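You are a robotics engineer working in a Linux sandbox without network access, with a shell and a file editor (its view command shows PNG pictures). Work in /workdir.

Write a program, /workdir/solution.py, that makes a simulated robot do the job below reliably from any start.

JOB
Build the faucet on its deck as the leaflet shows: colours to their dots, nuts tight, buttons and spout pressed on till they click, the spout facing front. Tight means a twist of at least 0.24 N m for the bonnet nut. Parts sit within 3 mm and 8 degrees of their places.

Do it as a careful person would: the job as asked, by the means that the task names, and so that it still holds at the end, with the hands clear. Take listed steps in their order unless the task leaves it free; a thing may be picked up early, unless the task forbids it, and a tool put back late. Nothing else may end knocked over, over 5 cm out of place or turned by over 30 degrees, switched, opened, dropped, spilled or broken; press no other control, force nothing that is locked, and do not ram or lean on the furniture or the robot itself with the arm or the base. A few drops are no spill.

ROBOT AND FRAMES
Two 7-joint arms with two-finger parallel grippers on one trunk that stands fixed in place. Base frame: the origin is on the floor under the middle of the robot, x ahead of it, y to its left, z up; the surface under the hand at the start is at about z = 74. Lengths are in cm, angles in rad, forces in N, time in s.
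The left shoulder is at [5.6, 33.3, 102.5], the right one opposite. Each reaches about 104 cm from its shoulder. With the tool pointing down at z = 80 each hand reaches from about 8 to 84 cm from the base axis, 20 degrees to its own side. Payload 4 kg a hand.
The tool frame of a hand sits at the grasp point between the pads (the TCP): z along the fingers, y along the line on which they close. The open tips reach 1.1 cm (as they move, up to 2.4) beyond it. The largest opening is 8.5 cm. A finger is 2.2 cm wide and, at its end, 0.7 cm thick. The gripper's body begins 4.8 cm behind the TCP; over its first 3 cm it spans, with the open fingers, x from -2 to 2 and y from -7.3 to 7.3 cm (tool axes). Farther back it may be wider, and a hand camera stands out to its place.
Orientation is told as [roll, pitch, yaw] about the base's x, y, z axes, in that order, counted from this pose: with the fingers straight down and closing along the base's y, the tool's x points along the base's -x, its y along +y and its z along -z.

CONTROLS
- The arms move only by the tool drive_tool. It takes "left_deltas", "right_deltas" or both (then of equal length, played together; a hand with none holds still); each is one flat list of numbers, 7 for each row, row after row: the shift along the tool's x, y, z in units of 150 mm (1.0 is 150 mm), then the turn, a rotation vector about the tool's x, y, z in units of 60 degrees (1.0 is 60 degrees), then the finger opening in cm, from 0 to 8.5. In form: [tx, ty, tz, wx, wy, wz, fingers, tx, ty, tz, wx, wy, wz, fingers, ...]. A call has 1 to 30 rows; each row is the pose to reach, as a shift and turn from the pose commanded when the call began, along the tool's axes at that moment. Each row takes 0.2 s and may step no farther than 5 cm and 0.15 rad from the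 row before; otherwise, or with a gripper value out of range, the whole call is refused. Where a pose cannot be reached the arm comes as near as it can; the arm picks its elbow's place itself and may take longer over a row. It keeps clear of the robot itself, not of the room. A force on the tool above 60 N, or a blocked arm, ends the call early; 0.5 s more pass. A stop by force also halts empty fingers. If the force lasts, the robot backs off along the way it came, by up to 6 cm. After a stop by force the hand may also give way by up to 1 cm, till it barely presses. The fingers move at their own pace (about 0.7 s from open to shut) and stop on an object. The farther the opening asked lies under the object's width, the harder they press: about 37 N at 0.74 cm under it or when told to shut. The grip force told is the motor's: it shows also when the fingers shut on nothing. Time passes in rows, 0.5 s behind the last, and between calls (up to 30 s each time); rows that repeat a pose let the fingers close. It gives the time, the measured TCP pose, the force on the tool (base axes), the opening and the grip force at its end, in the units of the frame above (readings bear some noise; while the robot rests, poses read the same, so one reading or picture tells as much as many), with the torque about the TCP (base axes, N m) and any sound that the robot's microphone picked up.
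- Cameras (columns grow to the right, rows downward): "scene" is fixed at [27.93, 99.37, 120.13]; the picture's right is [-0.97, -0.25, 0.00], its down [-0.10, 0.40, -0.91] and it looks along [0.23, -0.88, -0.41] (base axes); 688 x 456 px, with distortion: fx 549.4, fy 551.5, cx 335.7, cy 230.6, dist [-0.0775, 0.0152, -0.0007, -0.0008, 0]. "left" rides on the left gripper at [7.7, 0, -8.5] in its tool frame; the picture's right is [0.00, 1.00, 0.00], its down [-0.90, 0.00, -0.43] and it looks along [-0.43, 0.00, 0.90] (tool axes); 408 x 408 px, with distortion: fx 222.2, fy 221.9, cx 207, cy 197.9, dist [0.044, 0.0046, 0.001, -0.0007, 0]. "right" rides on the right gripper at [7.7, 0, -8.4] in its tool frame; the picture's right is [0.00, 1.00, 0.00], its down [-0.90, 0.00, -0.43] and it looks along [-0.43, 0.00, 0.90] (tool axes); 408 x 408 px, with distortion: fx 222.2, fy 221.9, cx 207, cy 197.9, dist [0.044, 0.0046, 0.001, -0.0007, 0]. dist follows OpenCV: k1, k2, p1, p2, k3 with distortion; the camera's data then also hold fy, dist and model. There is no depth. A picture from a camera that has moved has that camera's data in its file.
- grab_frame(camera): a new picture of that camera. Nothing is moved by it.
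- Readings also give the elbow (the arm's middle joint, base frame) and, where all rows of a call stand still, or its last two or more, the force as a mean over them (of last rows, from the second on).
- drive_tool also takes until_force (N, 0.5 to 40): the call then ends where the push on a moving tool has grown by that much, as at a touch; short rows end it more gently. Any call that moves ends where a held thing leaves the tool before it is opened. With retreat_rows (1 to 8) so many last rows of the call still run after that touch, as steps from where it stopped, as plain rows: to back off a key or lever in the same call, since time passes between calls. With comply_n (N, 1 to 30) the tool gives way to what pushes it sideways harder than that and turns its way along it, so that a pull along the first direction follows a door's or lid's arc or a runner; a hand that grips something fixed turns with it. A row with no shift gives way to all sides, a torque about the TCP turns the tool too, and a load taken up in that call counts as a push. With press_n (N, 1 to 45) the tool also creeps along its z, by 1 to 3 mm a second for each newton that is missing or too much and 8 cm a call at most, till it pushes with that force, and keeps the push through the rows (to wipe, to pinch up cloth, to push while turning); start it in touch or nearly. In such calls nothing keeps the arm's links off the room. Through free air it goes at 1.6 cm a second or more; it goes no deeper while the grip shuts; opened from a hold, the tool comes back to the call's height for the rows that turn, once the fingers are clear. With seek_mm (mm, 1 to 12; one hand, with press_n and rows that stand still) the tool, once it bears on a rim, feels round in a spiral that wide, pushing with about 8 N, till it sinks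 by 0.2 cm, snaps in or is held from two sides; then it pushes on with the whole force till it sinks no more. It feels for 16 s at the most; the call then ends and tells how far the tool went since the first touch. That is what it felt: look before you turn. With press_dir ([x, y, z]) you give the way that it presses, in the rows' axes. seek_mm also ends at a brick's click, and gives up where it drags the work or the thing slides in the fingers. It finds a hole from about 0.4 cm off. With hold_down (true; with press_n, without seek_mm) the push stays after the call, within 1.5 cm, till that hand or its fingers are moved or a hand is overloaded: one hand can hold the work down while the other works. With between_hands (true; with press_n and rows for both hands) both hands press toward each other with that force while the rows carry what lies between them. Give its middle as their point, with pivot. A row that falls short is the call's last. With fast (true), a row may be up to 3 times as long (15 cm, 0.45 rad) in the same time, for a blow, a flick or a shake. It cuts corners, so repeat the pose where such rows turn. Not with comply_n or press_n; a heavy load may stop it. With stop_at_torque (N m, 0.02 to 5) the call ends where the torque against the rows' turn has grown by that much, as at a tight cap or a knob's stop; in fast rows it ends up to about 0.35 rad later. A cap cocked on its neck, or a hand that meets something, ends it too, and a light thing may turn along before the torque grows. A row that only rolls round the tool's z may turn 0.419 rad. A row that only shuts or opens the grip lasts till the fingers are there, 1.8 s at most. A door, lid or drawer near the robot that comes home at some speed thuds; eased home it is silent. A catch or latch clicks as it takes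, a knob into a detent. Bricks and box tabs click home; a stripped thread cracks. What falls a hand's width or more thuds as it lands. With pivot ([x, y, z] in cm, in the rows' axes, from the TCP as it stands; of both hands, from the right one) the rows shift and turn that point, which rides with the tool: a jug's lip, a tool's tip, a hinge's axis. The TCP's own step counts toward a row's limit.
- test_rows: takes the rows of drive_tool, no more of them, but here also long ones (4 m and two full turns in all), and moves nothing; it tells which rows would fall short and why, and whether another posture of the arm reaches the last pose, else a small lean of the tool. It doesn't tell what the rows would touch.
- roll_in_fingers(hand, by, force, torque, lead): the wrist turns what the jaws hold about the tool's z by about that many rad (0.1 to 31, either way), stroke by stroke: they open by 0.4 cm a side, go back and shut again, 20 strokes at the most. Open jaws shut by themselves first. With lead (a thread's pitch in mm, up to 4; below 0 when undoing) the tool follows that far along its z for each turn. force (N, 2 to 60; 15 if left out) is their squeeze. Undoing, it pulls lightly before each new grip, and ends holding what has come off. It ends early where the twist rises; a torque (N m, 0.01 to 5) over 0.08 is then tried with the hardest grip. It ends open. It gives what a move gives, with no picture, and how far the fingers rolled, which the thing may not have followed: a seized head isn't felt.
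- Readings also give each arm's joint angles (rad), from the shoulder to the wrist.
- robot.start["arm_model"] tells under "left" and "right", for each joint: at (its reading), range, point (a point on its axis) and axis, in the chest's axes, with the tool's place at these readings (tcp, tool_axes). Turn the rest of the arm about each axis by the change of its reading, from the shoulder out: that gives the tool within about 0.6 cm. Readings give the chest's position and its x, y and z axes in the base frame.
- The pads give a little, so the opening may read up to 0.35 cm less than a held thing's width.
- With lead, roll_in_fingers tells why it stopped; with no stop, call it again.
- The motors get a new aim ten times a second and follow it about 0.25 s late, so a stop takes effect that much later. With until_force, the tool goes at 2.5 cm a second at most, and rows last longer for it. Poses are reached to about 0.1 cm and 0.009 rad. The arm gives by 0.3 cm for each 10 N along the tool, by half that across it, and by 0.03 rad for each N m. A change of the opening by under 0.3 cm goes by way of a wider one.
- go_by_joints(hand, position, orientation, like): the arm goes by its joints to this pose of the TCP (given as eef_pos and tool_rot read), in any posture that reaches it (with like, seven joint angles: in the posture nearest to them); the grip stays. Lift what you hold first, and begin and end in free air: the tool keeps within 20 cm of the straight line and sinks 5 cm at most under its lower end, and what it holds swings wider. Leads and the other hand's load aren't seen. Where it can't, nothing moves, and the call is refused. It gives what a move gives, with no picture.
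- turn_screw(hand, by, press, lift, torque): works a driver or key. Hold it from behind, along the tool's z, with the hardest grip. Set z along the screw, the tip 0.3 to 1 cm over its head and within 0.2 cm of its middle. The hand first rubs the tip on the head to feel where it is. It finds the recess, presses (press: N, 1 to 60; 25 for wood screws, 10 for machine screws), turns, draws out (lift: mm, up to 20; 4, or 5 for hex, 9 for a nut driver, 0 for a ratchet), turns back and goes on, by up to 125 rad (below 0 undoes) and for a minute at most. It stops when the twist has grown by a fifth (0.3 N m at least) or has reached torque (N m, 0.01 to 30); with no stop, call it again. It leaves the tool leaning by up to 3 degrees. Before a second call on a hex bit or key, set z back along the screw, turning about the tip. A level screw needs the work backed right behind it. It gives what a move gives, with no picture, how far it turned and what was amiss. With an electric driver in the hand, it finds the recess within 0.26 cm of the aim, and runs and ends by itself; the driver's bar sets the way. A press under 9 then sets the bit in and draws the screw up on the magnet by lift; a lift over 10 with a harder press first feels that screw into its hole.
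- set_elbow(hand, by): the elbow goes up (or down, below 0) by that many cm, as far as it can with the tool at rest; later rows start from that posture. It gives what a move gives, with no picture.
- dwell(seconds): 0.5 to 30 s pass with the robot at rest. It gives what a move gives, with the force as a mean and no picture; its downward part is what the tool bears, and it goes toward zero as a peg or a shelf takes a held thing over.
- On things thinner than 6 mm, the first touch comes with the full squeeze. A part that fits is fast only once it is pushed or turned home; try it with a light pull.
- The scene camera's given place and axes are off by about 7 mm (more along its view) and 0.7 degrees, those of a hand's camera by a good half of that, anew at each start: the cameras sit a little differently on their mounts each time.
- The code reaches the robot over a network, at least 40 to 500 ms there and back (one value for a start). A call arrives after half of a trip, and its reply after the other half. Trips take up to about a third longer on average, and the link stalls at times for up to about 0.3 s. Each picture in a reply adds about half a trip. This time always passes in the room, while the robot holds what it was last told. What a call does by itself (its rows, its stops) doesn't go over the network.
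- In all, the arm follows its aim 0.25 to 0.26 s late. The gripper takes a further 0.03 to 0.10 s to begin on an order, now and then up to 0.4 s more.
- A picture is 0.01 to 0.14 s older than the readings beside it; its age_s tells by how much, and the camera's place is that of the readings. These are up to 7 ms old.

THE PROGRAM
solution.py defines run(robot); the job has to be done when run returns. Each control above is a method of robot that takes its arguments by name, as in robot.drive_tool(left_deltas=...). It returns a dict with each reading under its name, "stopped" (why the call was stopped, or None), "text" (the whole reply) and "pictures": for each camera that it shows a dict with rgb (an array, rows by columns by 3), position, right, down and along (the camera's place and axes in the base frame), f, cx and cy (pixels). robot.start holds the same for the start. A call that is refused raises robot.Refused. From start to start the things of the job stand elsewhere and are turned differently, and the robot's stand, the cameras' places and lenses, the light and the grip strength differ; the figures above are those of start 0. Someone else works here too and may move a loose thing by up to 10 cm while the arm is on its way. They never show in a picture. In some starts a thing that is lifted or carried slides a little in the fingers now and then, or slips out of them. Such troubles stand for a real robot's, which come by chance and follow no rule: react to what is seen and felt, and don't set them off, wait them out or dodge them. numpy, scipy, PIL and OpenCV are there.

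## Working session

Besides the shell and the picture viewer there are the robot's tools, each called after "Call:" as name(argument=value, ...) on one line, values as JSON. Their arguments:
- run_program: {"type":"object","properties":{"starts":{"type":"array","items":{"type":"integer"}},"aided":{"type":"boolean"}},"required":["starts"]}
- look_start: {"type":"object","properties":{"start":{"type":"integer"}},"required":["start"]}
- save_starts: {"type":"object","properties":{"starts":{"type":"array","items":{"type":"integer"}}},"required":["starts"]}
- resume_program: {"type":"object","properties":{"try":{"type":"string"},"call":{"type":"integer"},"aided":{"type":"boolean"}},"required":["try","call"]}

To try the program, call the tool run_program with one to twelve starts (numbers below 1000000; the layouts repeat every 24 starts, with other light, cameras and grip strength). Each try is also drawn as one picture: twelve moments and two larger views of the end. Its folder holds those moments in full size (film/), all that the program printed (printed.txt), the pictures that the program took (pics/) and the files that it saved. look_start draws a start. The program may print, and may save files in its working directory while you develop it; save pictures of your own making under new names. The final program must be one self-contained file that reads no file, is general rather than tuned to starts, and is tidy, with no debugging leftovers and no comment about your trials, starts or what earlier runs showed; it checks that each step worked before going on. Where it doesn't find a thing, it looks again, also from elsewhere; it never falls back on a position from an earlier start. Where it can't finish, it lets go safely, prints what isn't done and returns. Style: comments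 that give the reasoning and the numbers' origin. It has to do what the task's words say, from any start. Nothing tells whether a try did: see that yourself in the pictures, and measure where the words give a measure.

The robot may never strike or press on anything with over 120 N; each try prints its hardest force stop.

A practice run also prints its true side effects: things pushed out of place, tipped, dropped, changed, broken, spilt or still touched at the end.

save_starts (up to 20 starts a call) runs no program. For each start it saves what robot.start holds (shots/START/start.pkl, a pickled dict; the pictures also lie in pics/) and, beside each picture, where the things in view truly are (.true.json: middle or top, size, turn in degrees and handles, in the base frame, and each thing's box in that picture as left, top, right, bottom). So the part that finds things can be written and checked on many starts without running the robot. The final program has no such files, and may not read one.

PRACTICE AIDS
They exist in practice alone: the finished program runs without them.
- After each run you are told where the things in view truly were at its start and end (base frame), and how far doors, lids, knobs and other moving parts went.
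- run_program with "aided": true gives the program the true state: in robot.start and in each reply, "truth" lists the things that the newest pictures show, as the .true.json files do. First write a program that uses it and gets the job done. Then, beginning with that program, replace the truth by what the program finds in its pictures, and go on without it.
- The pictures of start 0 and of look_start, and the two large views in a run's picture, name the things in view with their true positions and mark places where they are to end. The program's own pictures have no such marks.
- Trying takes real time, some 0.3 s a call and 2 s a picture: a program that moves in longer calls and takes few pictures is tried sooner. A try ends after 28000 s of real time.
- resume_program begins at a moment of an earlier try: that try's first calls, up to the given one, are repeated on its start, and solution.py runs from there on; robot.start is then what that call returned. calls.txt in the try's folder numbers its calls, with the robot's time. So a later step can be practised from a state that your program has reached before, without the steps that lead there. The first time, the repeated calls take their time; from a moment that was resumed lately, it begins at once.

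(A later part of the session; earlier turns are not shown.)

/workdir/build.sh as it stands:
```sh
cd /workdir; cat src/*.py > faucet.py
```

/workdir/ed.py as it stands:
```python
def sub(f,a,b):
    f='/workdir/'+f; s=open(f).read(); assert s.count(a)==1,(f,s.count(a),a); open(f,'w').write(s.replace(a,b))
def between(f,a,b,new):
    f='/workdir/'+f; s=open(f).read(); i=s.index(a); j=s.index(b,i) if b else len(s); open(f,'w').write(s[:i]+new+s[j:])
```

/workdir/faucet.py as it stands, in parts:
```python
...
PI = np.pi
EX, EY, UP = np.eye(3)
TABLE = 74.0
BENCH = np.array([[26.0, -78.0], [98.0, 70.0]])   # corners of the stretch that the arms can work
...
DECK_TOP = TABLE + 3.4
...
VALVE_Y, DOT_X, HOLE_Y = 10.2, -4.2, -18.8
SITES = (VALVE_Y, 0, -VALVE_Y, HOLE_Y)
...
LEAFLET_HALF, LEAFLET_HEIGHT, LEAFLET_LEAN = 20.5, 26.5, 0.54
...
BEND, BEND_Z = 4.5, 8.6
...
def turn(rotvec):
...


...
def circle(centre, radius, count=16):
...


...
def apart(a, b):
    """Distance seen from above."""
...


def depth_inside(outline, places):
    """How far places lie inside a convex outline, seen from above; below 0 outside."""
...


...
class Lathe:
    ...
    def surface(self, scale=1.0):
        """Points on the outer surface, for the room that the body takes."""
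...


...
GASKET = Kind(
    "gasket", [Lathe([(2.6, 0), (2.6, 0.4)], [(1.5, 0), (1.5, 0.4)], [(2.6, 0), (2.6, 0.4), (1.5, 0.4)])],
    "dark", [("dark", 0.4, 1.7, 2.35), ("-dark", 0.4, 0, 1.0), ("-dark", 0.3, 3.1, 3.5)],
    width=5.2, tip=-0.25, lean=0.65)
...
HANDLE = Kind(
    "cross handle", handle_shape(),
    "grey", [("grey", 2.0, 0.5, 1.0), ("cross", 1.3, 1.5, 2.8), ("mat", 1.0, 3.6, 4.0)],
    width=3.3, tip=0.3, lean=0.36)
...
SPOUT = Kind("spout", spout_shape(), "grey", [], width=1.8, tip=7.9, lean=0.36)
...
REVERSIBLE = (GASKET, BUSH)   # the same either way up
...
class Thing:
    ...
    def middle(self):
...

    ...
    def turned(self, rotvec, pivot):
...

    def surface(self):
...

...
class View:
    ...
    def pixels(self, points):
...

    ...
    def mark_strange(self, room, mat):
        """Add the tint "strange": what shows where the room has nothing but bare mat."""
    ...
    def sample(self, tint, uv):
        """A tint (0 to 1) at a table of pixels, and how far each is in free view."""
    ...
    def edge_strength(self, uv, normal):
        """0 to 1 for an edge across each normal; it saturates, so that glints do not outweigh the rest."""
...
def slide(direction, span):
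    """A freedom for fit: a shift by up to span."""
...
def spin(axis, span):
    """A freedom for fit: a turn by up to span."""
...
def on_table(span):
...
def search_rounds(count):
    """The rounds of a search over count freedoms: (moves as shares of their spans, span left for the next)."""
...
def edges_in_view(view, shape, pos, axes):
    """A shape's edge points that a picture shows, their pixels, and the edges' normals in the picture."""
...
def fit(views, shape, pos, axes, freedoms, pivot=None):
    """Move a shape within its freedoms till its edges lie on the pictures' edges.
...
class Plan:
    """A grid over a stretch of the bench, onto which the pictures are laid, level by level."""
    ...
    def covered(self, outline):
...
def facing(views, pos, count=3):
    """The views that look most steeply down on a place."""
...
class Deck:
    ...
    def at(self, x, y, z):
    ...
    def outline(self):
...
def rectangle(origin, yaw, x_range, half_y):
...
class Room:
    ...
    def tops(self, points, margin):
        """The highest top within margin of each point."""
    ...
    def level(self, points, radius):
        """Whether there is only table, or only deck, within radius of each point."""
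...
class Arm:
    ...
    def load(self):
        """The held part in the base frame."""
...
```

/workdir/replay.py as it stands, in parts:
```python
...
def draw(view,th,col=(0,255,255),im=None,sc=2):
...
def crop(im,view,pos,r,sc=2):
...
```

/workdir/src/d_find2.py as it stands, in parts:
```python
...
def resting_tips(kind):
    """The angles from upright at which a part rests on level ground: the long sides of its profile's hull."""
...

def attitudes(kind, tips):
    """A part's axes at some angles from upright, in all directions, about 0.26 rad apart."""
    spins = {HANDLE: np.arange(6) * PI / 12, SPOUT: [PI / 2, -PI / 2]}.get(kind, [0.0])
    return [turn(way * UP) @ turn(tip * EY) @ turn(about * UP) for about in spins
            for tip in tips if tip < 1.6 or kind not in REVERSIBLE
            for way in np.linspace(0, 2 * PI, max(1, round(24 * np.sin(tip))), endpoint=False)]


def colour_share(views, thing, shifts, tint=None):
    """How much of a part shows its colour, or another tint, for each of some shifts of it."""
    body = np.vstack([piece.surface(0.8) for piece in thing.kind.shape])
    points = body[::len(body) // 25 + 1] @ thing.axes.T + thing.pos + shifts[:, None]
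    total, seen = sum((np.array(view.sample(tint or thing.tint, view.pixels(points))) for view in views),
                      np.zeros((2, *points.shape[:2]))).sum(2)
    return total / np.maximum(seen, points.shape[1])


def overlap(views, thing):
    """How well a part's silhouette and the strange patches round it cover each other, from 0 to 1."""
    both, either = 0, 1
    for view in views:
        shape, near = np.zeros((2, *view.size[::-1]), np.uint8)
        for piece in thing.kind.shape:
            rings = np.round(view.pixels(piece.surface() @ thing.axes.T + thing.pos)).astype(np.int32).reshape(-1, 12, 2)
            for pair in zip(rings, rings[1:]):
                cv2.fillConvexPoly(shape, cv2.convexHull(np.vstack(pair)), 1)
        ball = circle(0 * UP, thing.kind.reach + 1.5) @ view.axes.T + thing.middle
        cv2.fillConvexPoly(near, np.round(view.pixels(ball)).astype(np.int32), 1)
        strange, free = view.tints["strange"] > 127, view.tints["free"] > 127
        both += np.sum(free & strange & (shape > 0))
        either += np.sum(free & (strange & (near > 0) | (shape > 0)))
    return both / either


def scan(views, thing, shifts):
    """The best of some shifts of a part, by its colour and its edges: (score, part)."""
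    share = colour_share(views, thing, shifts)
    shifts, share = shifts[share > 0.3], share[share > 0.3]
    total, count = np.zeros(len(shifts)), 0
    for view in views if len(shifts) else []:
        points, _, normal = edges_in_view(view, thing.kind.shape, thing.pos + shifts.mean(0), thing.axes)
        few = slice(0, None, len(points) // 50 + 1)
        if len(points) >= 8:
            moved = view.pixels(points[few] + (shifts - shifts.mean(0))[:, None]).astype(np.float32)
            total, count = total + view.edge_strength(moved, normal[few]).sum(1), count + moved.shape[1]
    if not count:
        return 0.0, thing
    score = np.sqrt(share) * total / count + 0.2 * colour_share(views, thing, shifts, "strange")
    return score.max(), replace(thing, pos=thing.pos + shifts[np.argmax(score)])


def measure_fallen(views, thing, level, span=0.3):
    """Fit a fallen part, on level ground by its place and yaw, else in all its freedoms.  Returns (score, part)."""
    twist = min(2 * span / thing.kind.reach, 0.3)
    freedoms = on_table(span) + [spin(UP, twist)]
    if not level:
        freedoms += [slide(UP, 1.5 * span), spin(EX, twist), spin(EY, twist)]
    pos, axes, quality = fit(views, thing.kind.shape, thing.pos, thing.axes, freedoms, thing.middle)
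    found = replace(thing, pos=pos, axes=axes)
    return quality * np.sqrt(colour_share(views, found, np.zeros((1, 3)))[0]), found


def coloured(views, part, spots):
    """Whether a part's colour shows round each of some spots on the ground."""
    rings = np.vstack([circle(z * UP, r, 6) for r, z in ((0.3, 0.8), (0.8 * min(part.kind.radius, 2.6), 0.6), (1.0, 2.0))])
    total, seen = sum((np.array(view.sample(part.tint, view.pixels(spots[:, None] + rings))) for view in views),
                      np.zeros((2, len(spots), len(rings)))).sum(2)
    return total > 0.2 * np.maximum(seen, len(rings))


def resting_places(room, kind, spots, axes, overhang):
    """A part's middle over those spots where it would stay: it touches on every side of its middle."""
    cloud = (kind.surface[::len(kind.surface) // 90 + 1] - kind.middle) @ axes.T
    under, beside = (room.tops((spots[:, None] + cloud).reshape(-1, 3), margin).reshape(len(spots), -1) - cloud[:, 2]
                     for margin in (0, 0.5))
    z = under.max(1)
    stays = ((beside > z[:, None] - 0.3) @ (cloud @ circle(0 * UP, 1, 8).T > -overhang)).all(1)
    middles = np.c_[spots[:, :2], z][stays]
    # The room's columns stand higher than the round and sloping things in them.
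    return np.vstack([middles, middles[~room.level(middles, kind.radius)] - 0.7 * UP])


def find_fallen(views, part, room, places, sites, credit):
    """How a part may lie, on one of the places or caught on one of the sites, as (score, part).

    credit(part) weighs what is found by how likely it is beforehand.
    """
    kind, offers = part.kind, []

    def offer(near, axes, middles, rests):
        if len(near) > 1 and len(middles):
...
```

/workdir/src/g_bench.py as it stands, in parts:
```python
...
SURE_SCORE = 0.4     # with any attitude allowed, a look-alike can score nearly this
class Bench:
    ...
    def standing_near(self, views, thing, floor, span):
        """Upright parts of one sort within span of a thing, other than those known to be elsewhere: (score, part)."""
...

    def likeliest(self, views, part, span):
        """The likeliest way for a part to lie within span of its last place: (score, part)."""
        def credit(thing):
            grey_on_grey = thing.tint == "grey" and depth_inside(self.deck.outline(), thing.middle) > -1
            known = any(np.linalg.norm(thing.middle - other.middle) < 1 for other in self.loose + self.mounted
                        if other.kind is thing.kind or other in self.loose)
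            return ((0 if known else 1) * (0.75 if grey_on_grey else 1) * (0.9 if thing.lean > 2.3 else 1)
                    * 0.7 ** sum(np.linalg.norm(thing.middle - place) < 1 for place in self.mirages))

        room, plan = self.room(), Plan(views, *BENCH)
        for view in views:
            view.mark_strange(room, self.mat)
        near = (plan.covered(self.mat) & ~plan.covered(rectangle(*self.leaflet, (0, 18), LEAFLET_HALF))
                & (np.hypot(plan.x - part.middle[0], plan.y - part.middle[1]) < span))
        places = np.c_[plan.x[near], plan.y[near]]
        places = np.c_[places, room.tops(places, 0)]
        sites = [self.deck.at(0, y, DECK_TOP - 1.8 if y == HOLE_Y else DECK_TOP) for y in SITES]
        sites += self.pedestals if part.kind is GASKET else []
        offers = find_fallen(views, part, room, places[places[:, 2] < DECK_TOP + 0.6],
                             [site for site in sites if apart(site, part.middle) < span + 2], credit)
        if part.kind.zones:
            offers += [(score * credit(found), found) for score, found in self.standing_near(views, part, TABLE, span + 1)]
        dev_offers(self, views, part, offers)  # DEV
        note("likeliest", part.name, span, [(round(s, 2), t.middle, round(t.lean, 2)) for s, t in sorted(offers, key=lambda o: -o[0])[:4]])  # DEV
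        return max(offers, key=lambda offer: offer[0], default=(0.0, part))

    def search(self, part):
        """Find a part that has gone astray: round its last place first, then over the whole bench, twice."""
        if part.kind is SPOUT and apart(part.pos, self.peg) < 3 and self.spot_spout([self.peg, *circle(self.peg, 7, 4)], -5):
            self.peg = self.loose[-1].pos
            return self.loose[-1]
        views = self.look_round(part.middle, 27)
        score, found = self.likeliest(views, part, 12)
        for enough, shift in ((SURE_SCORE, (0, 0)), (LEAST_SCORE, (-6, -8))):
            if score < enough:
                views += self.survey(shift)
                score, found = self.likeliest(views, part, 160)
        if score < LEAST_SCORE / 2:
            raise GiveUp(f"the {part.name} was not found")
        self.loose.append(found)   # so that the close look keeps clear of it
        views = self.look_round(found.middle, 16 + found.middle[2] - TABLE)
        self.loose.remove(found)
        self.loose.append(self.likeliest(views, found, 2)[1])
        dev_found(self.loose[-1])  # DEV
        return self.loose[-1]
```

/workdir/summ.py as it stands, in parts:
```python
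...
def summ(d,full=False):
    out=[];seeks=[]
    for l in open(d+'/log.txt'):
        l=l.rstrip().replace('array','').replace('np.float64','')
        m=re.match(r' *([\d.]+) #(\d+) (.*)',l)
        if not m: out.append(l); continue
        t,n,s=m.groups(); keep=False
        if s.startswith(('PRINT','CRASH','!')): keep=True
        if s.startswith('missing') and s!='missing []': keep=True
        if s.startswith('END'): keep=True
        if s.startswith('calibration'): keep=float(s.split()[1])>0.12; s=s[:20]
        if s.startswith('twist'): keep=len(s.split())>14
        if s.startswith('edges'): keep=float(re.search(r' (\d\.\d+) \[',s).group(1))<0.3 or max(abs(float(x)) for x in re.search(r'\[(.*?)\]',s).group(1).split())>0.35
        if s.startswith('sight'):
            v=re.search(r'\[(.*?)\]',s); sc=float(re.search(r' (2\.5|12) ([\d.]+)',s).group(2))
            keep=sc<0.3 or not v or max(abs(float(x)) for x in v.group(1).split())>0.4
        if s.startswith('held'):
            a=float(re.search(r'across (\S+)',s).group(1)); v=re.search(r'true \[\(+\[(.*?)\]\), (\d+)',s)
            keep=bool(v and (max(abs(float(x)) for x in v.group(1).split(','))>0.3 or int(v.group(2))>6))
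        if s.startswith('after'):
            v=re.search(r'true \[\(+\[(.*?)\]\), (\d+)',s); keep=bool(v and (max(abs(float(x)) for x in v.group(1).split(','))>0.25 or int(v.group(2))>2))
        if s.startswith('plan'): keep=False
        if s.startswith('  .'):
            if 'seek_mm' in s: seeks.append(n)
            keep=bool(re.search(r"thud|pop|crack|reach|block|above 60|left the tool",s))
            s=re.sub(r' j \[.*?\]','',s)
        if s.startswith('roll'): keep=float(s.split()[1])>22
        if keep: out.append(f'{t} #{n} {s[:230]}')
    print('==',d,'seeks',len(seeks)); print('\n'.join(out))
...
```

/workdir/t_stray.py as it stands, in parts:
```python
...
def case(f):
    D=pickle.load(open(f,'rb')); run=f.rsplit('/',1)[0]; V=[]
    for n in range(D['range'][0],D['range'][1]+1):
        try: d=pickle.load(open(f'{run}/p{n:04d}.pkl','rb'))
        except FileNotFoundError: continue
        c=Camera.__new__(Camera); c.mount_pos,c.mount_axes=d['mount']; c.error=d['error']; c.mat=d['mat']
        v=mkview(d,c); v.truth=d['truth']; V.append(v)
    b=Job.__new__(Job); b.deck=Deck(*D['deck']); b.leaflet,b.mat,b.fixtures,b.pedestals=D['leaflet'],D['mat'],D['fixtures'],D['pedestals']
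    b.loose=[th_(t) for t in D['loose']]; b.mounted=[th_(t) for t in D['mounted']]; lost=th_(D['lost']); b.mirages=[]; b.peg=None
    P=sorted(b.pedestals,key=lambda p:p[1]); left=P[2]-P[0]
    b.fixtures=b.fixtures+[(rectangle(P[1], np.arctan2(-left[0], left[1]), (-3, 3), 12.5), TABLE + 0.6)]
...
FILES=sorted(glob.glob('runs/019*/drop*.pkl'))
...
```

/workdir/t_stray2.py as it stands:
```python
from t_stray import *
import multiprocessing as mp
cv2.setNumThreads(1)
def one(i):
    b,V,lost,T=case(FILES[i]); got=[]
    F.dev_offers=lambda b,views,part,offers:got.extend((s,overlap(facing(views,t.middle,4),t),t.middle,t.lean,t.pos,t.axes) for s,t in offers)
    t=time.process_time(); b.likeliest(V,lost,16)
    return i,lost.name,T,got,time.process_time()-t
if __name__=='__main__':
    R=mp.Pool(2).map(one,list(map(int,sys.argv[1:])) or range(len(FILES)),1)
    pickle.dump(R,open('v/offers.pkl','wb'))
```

```bash
cat /tmp/bash_jobs.1000/98a81b337e49/std* | sed 's/np.float64//g'
```

```text
real	22m32.919s
user	44m34.053s
sys	0m2.335s
0 50 of 64 possible 54
0.2 50 of 64 possible 54
0.3 50 of 64 possible 54
0.5 49 of 64 possible 54
0.8 49 of 64 possible 54
0 gasket         OK  0.53 0.25 lean 8 (9, ([-0.03,  0.04, -0.01])) | rival 0.21 0.00  16s
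1 gasket         --  0.44 0.02 lean 7 (9, ([ 0.1 , -1.03, -0.3 ])) | rival 0.32 0.02 ('true', '0.33 0.00') 14s
2 red cartridge  --  0.09 0.00 lean 166 (81, ([-15.11,  -8.06,  -1.96])) | rival 0.00 0.00 ('true', []) 2s
3 bonnet nut     OK  0.54 0.40 lean 37 (39, ([-0.02, -0.03,  0.04])) | rival 0.34 0.00  48s
4 valve cover    OK  0.30 0.74 lean 90 (95, ([-0.12, -0.16, -0.1 ])) | rival 0.12 0.01  61s
5 cross handle   OK  0.37 0.49 lean 16 (15, ([-0.02,  0.06,  0.08])) | rival 0.08 0.00  73s
6 red index butt OK  0.50 0.79 lean 90 (90, ([ 0.09, -0.02,  0.07])) | rival []  5s
7 blue cartridge OK  0.42 0.20 lean 0 (0, ([-0.01, -0.01,  0.1 ])) | rival 0.24 0.15  8s
8 valve cover    --  0.29 0.00 lean 0 (95, ([-0.11, -0.24,  0.15])) | rival 0.22 0.00 ('true', []) 20s
9 blue index but --  0.36 0.41 lean 3 None | rival 0.13 0.00 ('true', []) 7s
10 swivel bush    OK  0.71 0.15 lean 0 (0, ([-0.  , -0.02,  0.03])) | rival 0.09 0.00  26s
11 spout flange   OK  0.34 0.00 lean 1 (0, ([ 0.04,  0.05, -0.06])) | rival 0.34 0.01  89s
12 spout          --  0.14 0.30 lean 92 None | rival 0.11 0.22 ('true', []) 20s
13 sprayer collar OK  0.40 0.71 lean 179 (180, ([ 0.1 , -0.03, -0.  ])) | rival []  14s
14 side sprayer   --  0.23 0.42 lean 166 (87, ([ 1.09, -3.57, -4.52])) | rival 0.16 0.26 ('true', []) 59s
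15 gasket         OK  0.64 0.24 lean 0 (0, ([ 0.01, -0.02, -0.  ])) | rival 0.30 0.00  17s
16 gasket         OK  0.57 0.03 lean 0 (0, ([ 0.02, -0.06,  0.13])) | rival 0.57 0.00  15s
17 red cartridge  OK  0.47 0.82 lean 101 (101, ([ 0.04, -0.02,  0.06])) | rival 0.30 0.45  9s
18 bonnet nut     OK  0.70 0.87 lean 0 (0, ([-0.01, -0.03,  0.  ])) | rival 0.13 0.00  52s
19 valve cover    --  0.27 0.00 lean 12 (26, ([-2.36, 15.71, -2.36])) | rival 0.25 0.00 ('true', []) 61s
20 cross handle   OK  0.34 0.00 lean 0 (0, ([ 0.03, -0.  , -0.07])) | rival 0.05 0.00  116s
21 red index butt --  0.44 0.03 lean 66 (113, ([-0.11, -0.2 ,  0.43])) | rival [] ('true', []) 7s
22 blue cartridge OK  0.47 0.00 lean 101 (101, ([-0.05, -0.09,  0.06])) | rival 0.27 0.00  8s
23 valve cover    OK  0.22 0.14 lean 0 (0, ([-0.06,  0.  ,  0.01])) | rival 0.18 0.00  71s
24 cross handle   OK  0.27 0.12 lean 2 (0, ([-0.04,  0.  ,  0.  ])) | rival 0.03 0.11  108s
25 blue index but --  0.00 0.00 lean 0 None | rival [] ('true', []) 1s
26 spout          --  0.14 0.00 lean 76 None | rival 0.14 0.00 ('true', []) 72s
27 sprayer collar OK  0.44 0.21 lean 2 (0, ([-0.09,  0.  ,  0.05])) | rival 0.06 0.03  23s
28 side sprayer   --  0.33 0.83 lean 86 (87, ([-0.1 , -0.37,  0.71])) | rival 0.18 0.33 ('true', '0.23 0.57') 23s
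29 gasket         OK  0.52 0.00 lean 56 (55, ([ 0.01,  0.03, -0.04])) | rival 0.20 0.00  18s
30 gasket         OK  0.72 0.00 lean 0 (0, ([ 0.04, -0.03, -0.  ])) | rival 0.51 0.00  13s
31 red cartridge  OK  0.54 0.87 lean 0 (0, ([ 0.03, -0.  ,  0.  ])) | rival 0.11 0.43  7s
32 bonnet nut     OK  0.75 0.86 lean 0 (0, ([-0.02, -0.03,  0.  ])) | rival 0.14 0.00  52s
33 valve cover    OK  0.31 0.62 lean 26 (24, ([-0.12, -0.  ,  0.17])) | rival 0.10 0.00  32s
34 cross handle   OK  0.40 0.55 lean 0 (0, ([ 0.01, -0.02, -0.01])) | rival 0.05 0.00  119s
35 red index butt --  0.49 0.78 lean 0 (90, ([-0.15, -0.17,  0.33])) | rival [] ('true', '0.46 0.77') 3s
36 blue cartridge OK  0.51 0.00 lean 101 (101, ([ 0.04, -0.05,  0.06])) | rival 0.25 0.00  10s
37 valve cover    OK  0.28 0.15 lean 4 (5, ([-0.07, -0.08,  0.13])) | rival 0.26 0.00  96s
38 cross handle   OK  0.45 0.71 lean 0 (0, ([-0.03,  0.02,  0.  ])) | rival 0.40 0.00  55s
39 blue index but --  0.51 0.00 lean 35 None | rival [] ('true', []) 7s
40 spout          --  0.15 0.00 lean 89 None | rival 0.14 0.00 ('true', []) 39s
41 sprayer collar OK  0.42 0.13 lean 0 (0, ([-0.04,  0.07, -0.  ])) | rival 0.07 0.33  31s
42 gasket         OK  0.52 0.00 lean 69 (69, ([-0.01, -0.03,  0.01])) | rival 0.31 0.00  12s
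43 gasket         OK  0.64 0.10 lean 0 (0, ([-0.05, -0.  , -0.  ])) | rival 0.20 0.00  11s
44 red cartridge  OK  0.50 0.14 lean 0 (0, ([-0.04, -0.01,  0.1 ])) | rival 0.30 0.00  7s
45 red index butt OK  0.62 0.79 lean 0 (0, ([-0.05,  0.01,  0.03])) | rival []  3s
46 blue cartridge OK  0.42 0.84 lean 80 (81, ([-0.02,  0.01, -0.01])) | rival 0.25 0.47  9s
47 bonnet nut     OK  0.63 0.25 lean 1 (0, ([-0.  ,  0.  ,  0.06])) | rival 0.14 0.08  60s
48 valve cover    OK  0.25 0.00 lean 93 (95, ([-0.02, -0.09,  0.13])) | rival 0.20 0.00  86s
49 cross handle   OK  0.25 0.00 lean 10 (0, ([ 0.07, -0.03, -0.05])) | rival 0.03 0.00  128s
50 blue index but --  0.58 0.03 lean 0 None | rival 0.30 0.00 ('true', []) 14s
51 spout          --  0.14 0.20 lean 89 None | rival 0.10 0.27 ('true', []) 38s
52 side sprayer   OK  0.49 0.46 lean 0 (0, ([0.02, 0.02, 0.  ])) | rival 0.18 0.22  41s
53 gasket         OK  0.51 0.50 lean 42 (138, ([ 0.06,  0.02, -0.01])) | rival 0.05 0.16  15s
54 gasket         OK  0.64 0.24 lean 1 (0, ([-0.02, -0.02,  0.14])) | rival 0.19 0.36  12s
55 red cartridge  OK  0.47 0.77 lean 0 (0, ([-0.04, -0.01,  0.1 ])) | rival []  9s
56 bonnet nut     --  0.38 0.01 lean 158 (90, ([  0.12, -13.07,  -0.06])) | rival 0.36 0.00 ('true', []) 42s
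57 cross handle   OK  0.42 0.69 lean 0 (0, ([-0.02, -0.04,  0.  ])) | rival 0.05 0.01  74s
58 red index butt OK  0.62 0.80 lean 0 (0, ([-0.02, -0.07,  0.03])) | rival 0.34 0.36  7s
59 blue cartridge OK  0.37 0.16 lean 101 (107, ([ 0.15,  0.07, -0.24])) | rival 0.30 0.00  11s
60 valve cover    OK  0.25 0.00 lean 97 (95, ([0.06, 0.08, 0.07])) | rival 0.19 0.00  94s
61 blue index but --  0.62 0.00 lean 0 None | rival 0.40 0.00 ('true', []) 11s
62 swivel bush    OK  0.69 0.78 lean 0 (180, ([ 0.03, -0.07,  0.  ])) | rival 0.03 0.00  20s
63 spout flange   --  0.26 0.52 lean 36 (46, ([ 4.7 , -0.16,  0.13])) | rival 0.30 0.00 ('true', []) 80s
64 spout          --  0.09 0.00 lean 89 None | rival 0.04 0.00 ('true', []) 8s
65 side sprayer   OK  0.53 0.56 lean 0 (0, ([-0.02, -0.05,  0.  ])) | rival 0.15 0.20  34s
66 gasket         OK  0.64 0.02 lean 0 (180, ([ 0.04, -0.04, -0.  ])) | rival 0.31 0.00  16s
67 gasket         --  0.62 0.00 lean 0 (58, ([-2.43, -8.03,  2.34])) | rival 0.44 0.00 ('true', '0.44 0.00') 14s
68 red cartridge  OK  0.39 0.07 lean 0 (0, ([ 0.09,  0.05, -0.13])) | rival 0.18 0.04  8s
69 bonnet nut     --  0.68 0.42 lean 0 None | rival 0.11 0.00 ('true', []) 47s
70 valve cover    --  0.26 0.00 lean 16 (95, ([18.66, 18.8 , -2.77])) | rival 0.26 0.00 ('true', []) 58s
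71 red index butt --  0.41 0.80 lean 0 (90, ([-0.17,  0.05,  0.33])) | rival 0.23 0.00 ('true', []) 4s
72 blue index but --  0.56 0.04 lean 0 None | rival 0.10 0.00 ('true', []) 8s
73 swivel bush    OK  0.72 0.82 lean 0 (0, ([0.  , 0.02, 0.  ])) | rival 0.03 0.00  46s
74 spout flange   --  0.37 0.00 lean 64 (0, ([-13.02,  -3.99,   1.23])) | rival 0.34 0.00 ('true', []) 77s
75 spout          --  0.15 0.18 lean 89 None | rival 0.14 0.20 ('true', []) 31s
76 sprayer collar OK  0.37 0.73 lean 0 (0, ([-0.02,  0.  ,  0.  ])) | rival 0.04 0.00  11s
```

```bash
cd /workdir && cat > t_draw.py <<'E'
from t_stray import *
R={r[0]:r for r in pickle.load(open('v/offers.pkl','rb'))}; ims=[]
for i in map(int,sys.argv[1:]):
    b,V,lost,T=case(FILES[i]); o=max(R[i][3],key=lambda o:o[0]+0.3*o[1]); th=replace(lost,pos=o[4],axes=o[5])
    c=np.array(T['centre']) if T else th.middle
    v=(facing(V,c,1) or V)[0]; sc=2
    im=cv2.resize(draw(v,th,sc=2),(408,408),interpolation=cv2.INTER_AREA) if 0 else crop(draw(v,th,sc=2),v,c,200,2).copy()
    cv2.putText(im,f"{i} {lost.name} d={apart(c,lost.middle):.0f}",(2,16),0,0.6,(0,255,255),2); ims.append(im)
ims+=[0*ims[0]]*(-len(ims)%4)
cv2.imwrite('v/a.png',np.vstack([np.hstack(ims[k:k+4]) for k in range(0,len(ims),4)]))
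E
python3 t_draw.py 8 12 14 26 28 40 51 64 75 56 63 74
```

```text
(no output)
```

View /workdir/v/a.png

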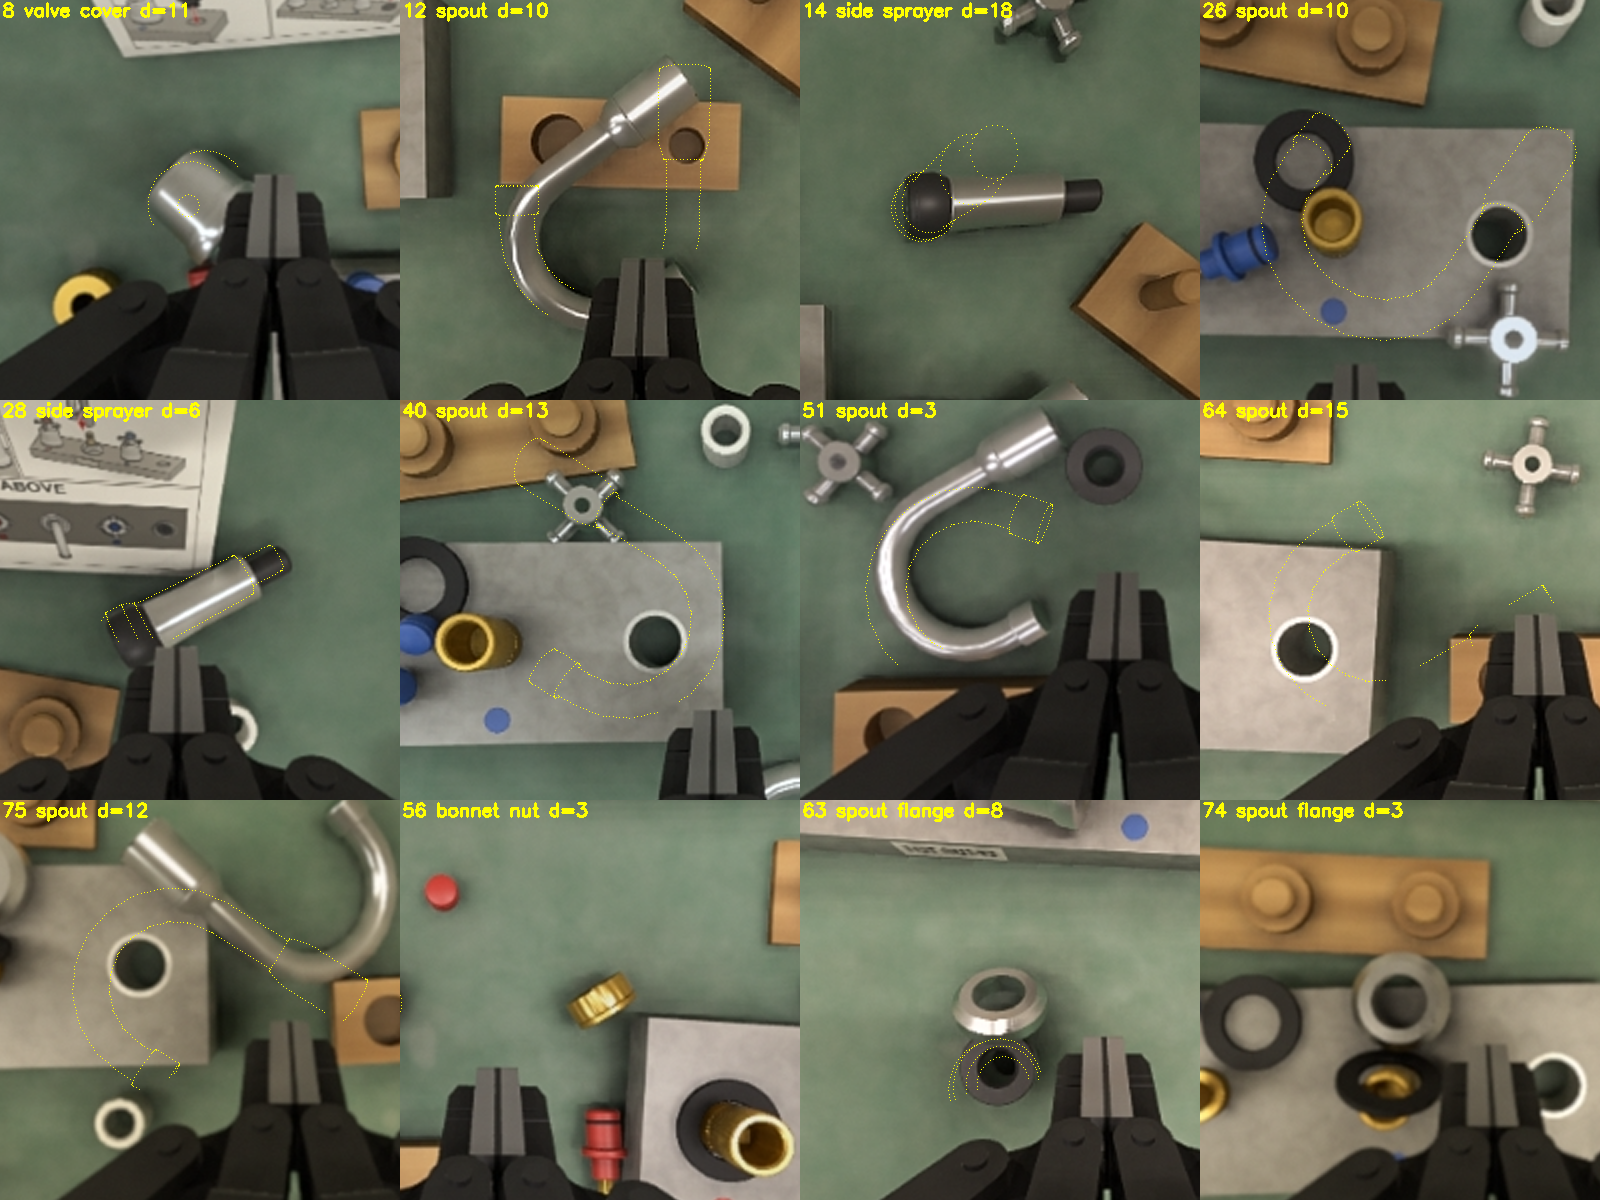

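```bash
cd /workdir && cat > e1.py <<'E'
from ed import *
between('src/d_find2.py','def attitudes','def colour_share','''def attitudes(kind, tips):
    """A part's axes at some angles from upright, in all directions: 0.26 rad apart, or 1 cm at the ends of a long one."""
    spins = {HANDLE: np.arange(6) * PI / 12, SPOUT: [PI / 2, -PI / 2]}.get(kind, [0.0])
    ways = max(24, 2 * PI * kind.reach)
    return [turn(way * UP) @ turn(tip * EY) @ turn(about * UP) for about in spins
            for tip in tips if tip < 1.6 or kind not in REVERSIBLE
            for way in np.linspace(0, 2 * PI, max(1, round(ways * np.sin(tip))), endpoint=False)]


def share_seen(views, tint, points):
    """For each row of points, the share that shows a tint."""
    total, seen = sum((np.array(view.sample(tint, view.pixels(points))) for view in views),
                      np.zeros((2, *points.shape[:2]))).sum(2)
    return total / np.maximum(seen, points.shape[1])


''')
between('src/d_find2.py','def colour_share','def overlap','''def body_points(thing):
    """Some 25 points just under a part's surface."""
    body = np.vstack([piece.surface(0.8) for piece in thing.kind.shape])
    return body[::len(body) // 25 + 1] @ thing.axes.T + thing.pos


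''')
between('src/d_find2.py','def scan','def resting_places','''def scan(views, thing, shifts):
    """The best of some shifts of a part, by its colour and its edges: (score, part)."""
    body = body_points(thing)
    share = share_seen(views, thing.tint, body + shifts[:, None])
    shifts, share = shifts[share > 0.35], share[share > 0.35]
    total, count = np.zeros(len(shifts)), 0
    for view in views if len(shifts) else []:
        points, _, normal = edges_in_view(view, thing.kind.shape, thing.pos + shifts.mean(0), thing.axes)
        few = slice(0, None, len(points) // 50 + 1)
        if len(points) >= 8:
            moved = view.pixels(points[few] + (shifts - shifts.mean(0))[:, None]).astype(np.float32)
            total, count = total + view.edge_strength(moved, normal[few]).sum(1), count + moved.shape[1]
    if not count:
        return 0.0, thing
    score = np.sqrt(share) * total / count + 0.2 * share_seen(views, "strange", body + shifts[:, None])
    return score.max(), replace(thing, pos=thing.pos + shifts[np.argmax(score)])


def measure_fallen(views, thing, level):
    """Fit a fallen part by its place and yaw; off level ground, then in all its freedoms.  Returns (score, part)."""
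    span = max(0.3, 0.07 * thing.kind.reach)
    twist = min(2 * span / thing.kind.reach, 0.3)
    some = on_table(span) + [spin(UP, twist)]
    for freedoms in [some] + ([] if level else [some + [slide(UP, 1.5 * span), spin(EX, twist), spin(EY, twist)]]):
        pos, axes, quality = fit(views, thing.kind.shape, thing.pos, thing.axes, freedoms, thing.middle)
        thing = replace(thing, pos=pos, axes=axes)
    return quality * np.sqrt(share_seen(views, thing.tint, body_points(thing)[None])[0]), thing


def tinted(views, tint, kind, spots):
    """Whether a tint shows round each of some spots as it would round a part's middle."""
    rings = [(BEND, 1.0), (BEND, 3.0)] if kind is SPOUT else [(0.3, 0.8), (0.8 * min(kind.radius, 2.6), 0.6), (1.0, 2.0)]
    return share_seen(views, tint, spots[:, None] + np.vstack([circle(z * UP, r, 8) for r, z in rings])) > 0.2


''')
between('src/d_find2.py','def find_fallen',None,'''def find_fallen(views, part, room, places, tint, sites, credit):
    """How a part may lie, on one of the places that show a tint or caught on one of the sites, as (score, part).

    credit(part) weighs what is found by how likely it is beforehand.
    """
    kind, offers = part.kind, []

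    def offer(near, axes, middles, rests):
        if len(near) > 1 and len(middles):
            score, thing = scan(near, replace(part, pos=-axes @ kind.middle, axes=axes), middles)
            offers.append((score * credit(thing) * (1.1 if rests else 1), thing, rests))

    leaning = np.arange(*{HANDLE: (1, 4), SPOUT: (5, 8)}.get(kind, (1, 12))) * PI / 12
    tiles = np.floor(places[:, :2] / 6)
    for tile in np.unique(tiles, axis=0):
        spots = places[(tiles == tile).all(1)]
        near = facing(views, spots.mean(0))
        spots = spots[tinted(near, tint, kind, spots)]
        uneven = spots[~room.level(spots, kind.reach)]
        for axes in attitudes(kind, resting_tips(kind)) if len(spots) else []:
            offer(near, axes, resting_places(room, kind, spots, axes, 1.3), True)
        for axes in attitudes(kind, leaning) if len(uneven) else []:
            offer(near, axes, resting_places(room, kind, uneven, axes, 0.3), False)
    caught = np.array(list(itertools.product(*2 * [np.arange(-1.2, 1.3, 0.3)], np.arange(0, 8.1, 0.5))))
    for site in sites:
        for axes in [part.axes] + ([] if kind is SPOUT else attitudes(kind, np.r_[0, leaning[:5]])):
            offer(facing(views, site), axes, site + axes @ kind.middle + caught, False)
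    found = []
    for _, thing, rests in sorted(offers, key=lambda o: -o[0])[:20]:
        on_level = rests and kind is not SPOUT and room.level(thing.middle[None], 0.5)[0]
        score, thing = measure_fallen(facing(views, thing.middle, 4), thing, on_level)
        found.append((score * (1 if on_level else 0.92), thing))
    return found
''')
between('src/g_bench.py','    def likeliest','    def search','''    def likeliest(self, views, part, span):
        """The likeliest way for a part to lie within span of its last place: (score, part).

        Strange patches on the bare mat are tried first; only then the deck, the posts and the holders.
        """
        def credit(thing):
            grey_on_grey = thing.tint == "grey" and depth_inside(self.deck.outline(), thing.middle) > -1
            known = any(np.linalg.norm(thing.middle - other.middle) < 1 for other in self.loose + self.mounted
                        if other.kind is thing.kind or other in self.loose)
            return ((0 if known else 1) * (0.75 if grey_on_grey else 1) * (0.9 if thing.lean > 2.3 else 1)
                    * 0.6 ** sum(np.linalg.norm(thing.middle - place) < 1.5 for place in self.mirages))

        def rated(offers):
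            return [((score + 0.4 * overlap(facing(views, thing.middle, 4), thing)) * credit(thing), thing)
                    for score, thing in offers]

        room, plan = self.room(), Plan(views, *BENCH)
        for view in views:
            view.mark_strange(room, self.mat)
        near = (plan.covered(self.mat) & ~plan.covered(rectangle(*self.leaflet, (0, 18), LEAFLET_HALF))
                & (np.hypot(plan.x - part.middle[0], plan.y - part.middle[1]) < span))
        places = np.c_[plan.x[near], plan.y[near]]
        places = np.c_[places, room.tops(places, 0)]
        places = places[places[:, 2] < DECK_TOP + 0.6]
        sites = [self.deck.at(0, y, DECK_TOP - 1.8 if y == HOLE_Y else DECK_TOP) for y in SITES]
        sites += {GASKET: self.pedestals, SPOUT: [self.peg]}.get(part.kind, [])
        sites = [site for site in sites if apart(site, part.middle) < span + 5]
        offers = rated(self.standing_near(views, part, TABLE, span + 1)) if part.kind.zones else []
        for tint, caught_on in (("strange", sites if part.kind is SPOUT else []), (part.tint, sites)):
            offers += rated(find_fallen(views, part, room, places, tint, caught_on, credit))
            best = max(offers, key=lambda offer: offer[0], default=(0.0, part))
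            if best[0] > SURE_SCORE and overlap(facing(views, best[1].middle, 4), best[1]) > 0.4:
                break
        dev_offers(self, views, part, offers)  # DEV
        note("likeliest", part.name, span, tint, [(round(s, 2), t.middle, round(t.lean, 2)) for s, t in sorted(offers, key=lambda o: -o[0])[:4]])  # DEV
        return best

''')
sub('t_stray.py',"b.peg=None","b.peg=np.array([0,0,75.1])")
sub('t_stray2.py',"lost,16","lost,20")
E
python3 e1.py; sh build.sh; time python3 t_stray2.py 4 12 14 26 28 40 51 64 75 56 63 35 ; python3 t_an.py 0 | sed 's/array//;s/np.float64//g'; sed -i 's/o\[0\]+0.3\*o\[1\]/o[0]/' t_draw.py;  python3 t_draw.py 4 12 14 26 28 40 51 64 75 56 63 35
```

```text
0 3 of 6 possible 4
0.2 3 of 6 possible 4
0.3 3 of 6 possible 4
0.5 3 of 6 possible 4
0.8 3 of 6 possible 4
4 valve cover    OK  0.60 0.74 lean 90 (95, ([-0.12, -0.16, -0.1 ])) | rival 0.13 0.01  11s
12 spout          --  0.46 0.26 lean 94 None | rival 0.28 0.25 ('true', []) 120s
14 side sprayer   OK  0.67 0.66 lean 86 (87, ([ 0.  , -0.02,  0.01])) | rival 0.39 0.43  19s
26 spout          --  0.14 0.00 lean 76 None | rival 0.13 0.00 ('true', []) 219s
28 side sprayer   OK  0.76 0.85 lean 86 (87, ([ 0.01, -0.  ,  0.01])) | rival 0.31 0.33  23s
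40 spout          --  0.16 0.00 lean 91 None | rival 0.15 0.00 ('true', []) 150s
51 spout          --  0.74 0.75 lean 93 None | rival [] ('true', []) 74s
64 spout          --  0.12 0.00 lean 94 None | rival 0.10 0.00 ('true', []) 23s
75 spout          --  0.44 0.45 lean 92 None | rival [] ('true', []) 63s
56 bonnet nut     --  0.39 0.24 lean 90 (90, ([-0.35, -0.06,  0.7 ])) | rival 0.38 0.01 ('true', []) 55s
63 spout flange   --  0.46 0.55 lean 90 (46, ([4.61, 0.41, 0.5 ])) | rival 0.32 0.31 ('true', []) 7s
35 red index butt --  0.80 0.78 lean 0 (90, ([-0.15, -0.17,  0.33])) | rival [] ('true', '0.77 0.77') 4s
real	6m29.332s
user	12m45.821s
sys	0m3.781s
```

View /workdir/v/a.png

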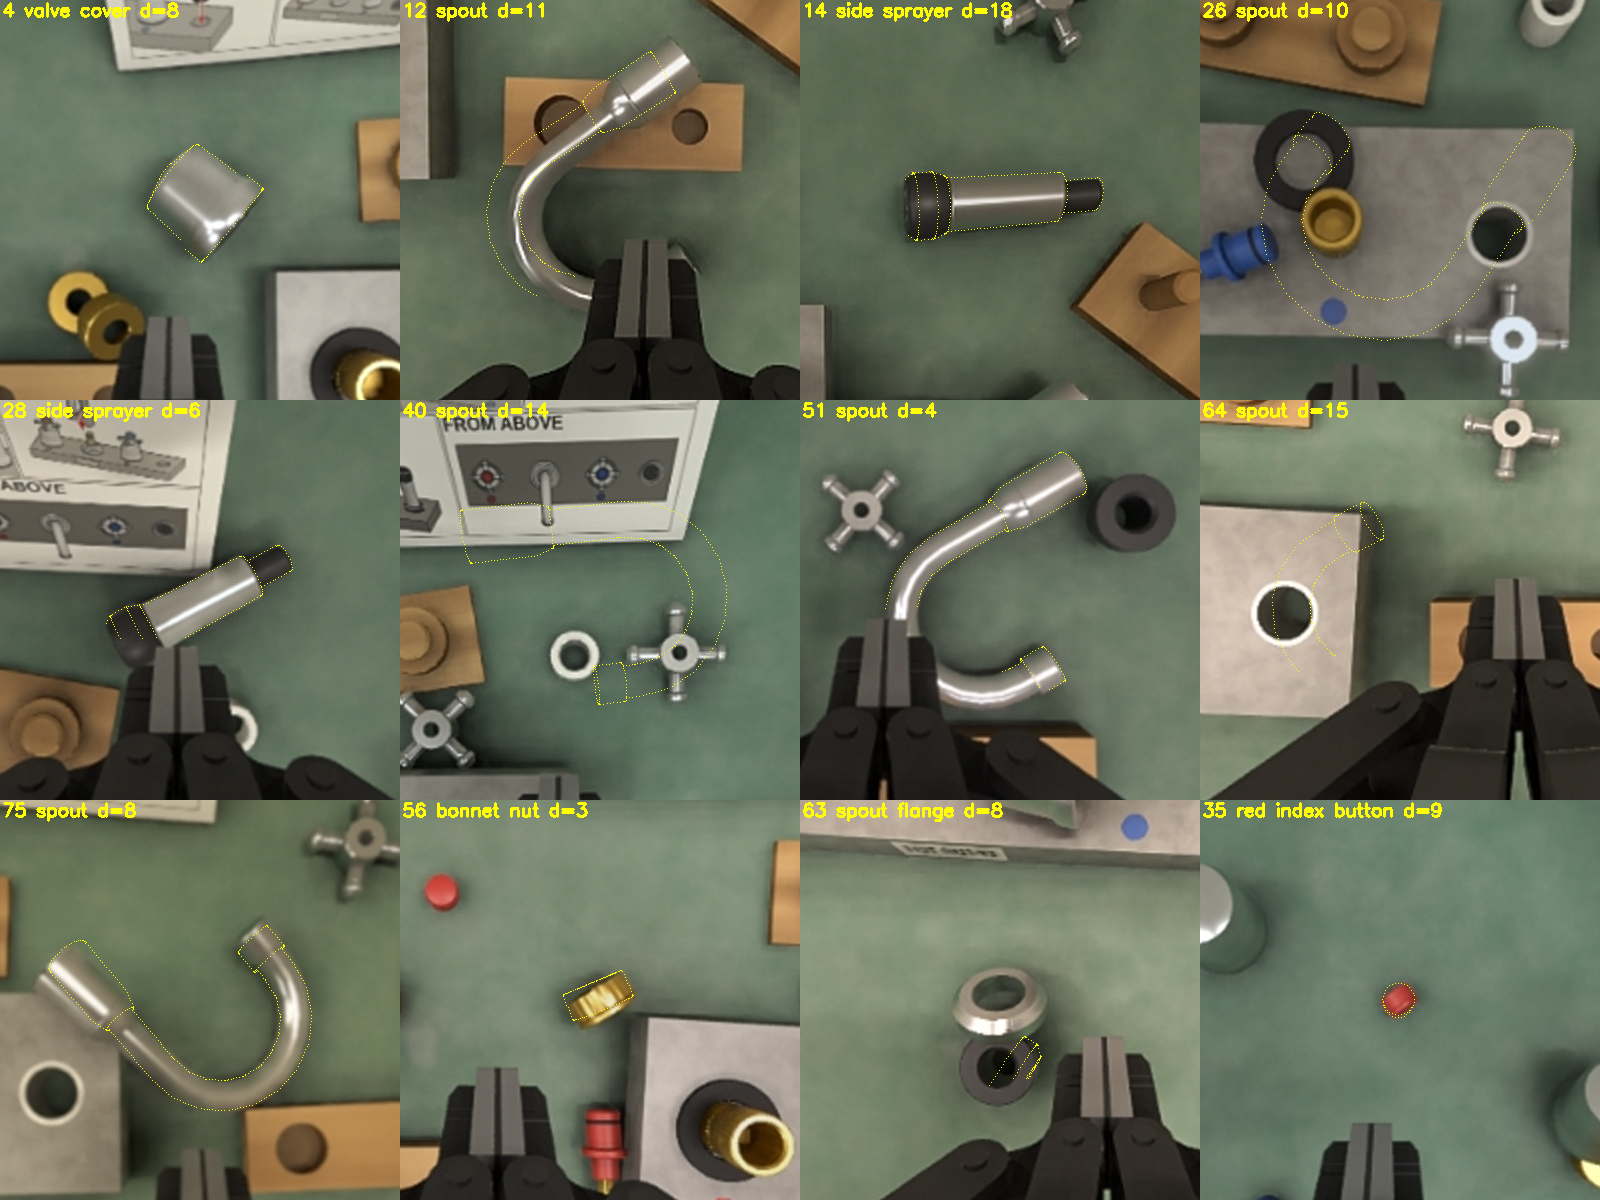

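```bash
cd /workdir && cat > e1.py <<'E'
from ed import *
sub('src/d_find2.py','''def measure_fallen(views, thing, level):
    """Fit a fallen part by its place and yaw; off level ground, then in all its freedoms.  Returns (score, part)."""
    span = max(0.3, 0.07 * thing.kind.reach)
    twist = min(2 * span / thing.kind.reach, 0.3)
    some = on_table(span) + [spin(UP, twist)]
    for freedoms in [some] + ([] if level else [some + [slide(UP, 1.5 * span), spin(EX, twist), spin(EY, twist)]]):
        pos, axes, quality = fit(views, thing.kind.shape, thing.pos, thing.axes, freedoms, thing.middle)
        thing = replace(thing, pos=pos, axes=axes)
''','''def into_colour(views, thing):
    """Shift and turn a part till the most of it shows its colour; this draws it in from farther off than edges do."""
    for k, (moves, _) in enumerate(search_rounds(6)):
        moves, body = moves * 0.8 ** k, body_points(thing, 80)
        turns = moves[:, 3:] * 1.5 / thing.kind.reach
        share = share_seen(views, thing.tint, body + moves[:, None, :3] + np.cross(turns[:, None], body - thing.middle))
        best = np.argmax(share - 0.02 * np.linalg.norm(moves, axis=1))
        thing = thing.turned(turns[best], thing.middle)
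        thing.pos += moves[best, :3]
    return thing


def measure_fallen(views, thing, level):
    """Fit a fallen part, on level ground by its place and yaw, else in all its freedoms.  Returns (score, part)."""
    twist = min(0.6 / thing.kind.reach, 0.3)
    freedoms = on_table(0.3) + [spin(UP, twist)] + ([] if level else [slide(UP, 0.45), spin(EX, twist), spin(EY, twist)])
    thing = into_colour(views, thing) if thing.kind is SPOUT else thing
    pos, axes, quality = fit(views, thing.kind.shape, thing.pos, thing.axes, freedoms, thing.middle)
    thing = replace(thing, pos=pos, axes=axes)
''')
sub('src/d_find2.py','''def body_points(thing):
    """Some 25 points just under a part's surface."""''','''def body_points(thing, count=25):
    """Points just under a part's surface."""''')
sub('src/d_find2.py','len(body) // 25 + 1','len(body) // count + 1')
E
python3 e1.py; sh build.sh; cat > t_prof.py <<'E'
from t_stray2 import *
import cProfile,pstats
p=cProfile.Profile(); p.enable(); R=[one(int(i)) for i in sys.argv[1:]]; p.disable()
pstats.Stats(p).sort_stats('cumtime').print_stats(18); pickle.dump(R,open('v/offers.pkl','wb'))
E
python3 t_prof.py 12 75 51 | tail -26 | cut -c1-150; python3 t_an.py 0 | tail -3;  python3 t_draw.py 12 75 51
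```

```text
         90783456 function calls (90645727 primitive calls) in 245.419 seconds

   Ordered by: cumulative time
   List reduced from 289 to 18 due to restriction <18>

   ncalls  tottime  percall  cumtime  percall filename:lineno(function)
        3    0.001    0.000  249.527   83.176 /workdir/t_stray2.py:4(one)
        3    0.017    0.006  249.507   83.169 /workdir/faucet.py:1576(likeliest)
        4    0.147    0.037  247.390   61.848 /workdir/faucet.py:908(find_fallen)
    29581    0.164    0.000  151.667    0.005 /workdir/faucet.py:915(offer)
    12592    1.340    0.000  146.647    0.012 /workdir/faucet.py:850(scan)
    10856    0.731    0.000  118.291    0.011 /workdir/faucet.py:489(edges_in_view)
    10856    4.298    0.000  109.835    0.010 /workdir/faucet.py:135(seen_edges)
   130272   42.896    0.000   59.162    0.000 /workdir/faucet.py:101(inside)
    29576    2.497    0.000   50.392    0.002 /workdir/faucet.py:896(resting_places)
       80    0.003    0.000   43.764    0.547 /workdir/faucet.py:880(measure_fallen)
   130272   10.061    0.000   42.595    0.000 /workdir/faucet.py:110(edges)
       80    0.707    0.009   41.288    0.516 /workdir/faucet.py:499(fit)
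    10842    7.411    0.001   35.979    0.003 /workdir/faucet.py:450(edge_strength)
    88728   11.406    0.000   35.043    0.000 /workdir/faucet.py:899(<genexpr>)
    89463   15.901    0.000   25.389    0.000 /workdir/faucet.py:1011(tops)
   516189    3.882    0.000   20.926    0.000 /workdir/faucet.py:64(circle)
   163981    1.868    0.000   18.108    0.000 /workdir/faucet.py:130(surface)
  1214803   17.891    0.000   17.891    0.000 {method 'reduce' of 'numpy.ufunc' objects}


12 spout          --  0.49 0.35 lean 103 None | rival [] ('true', []) 121s
75 spout          --  0.56 0.49 lean 108 None | rival 0.37 0.41 ('true', []) 65s
51 spout          --  0.74 0.75 lean 93 None | rival [] ('true', []) 63s
```

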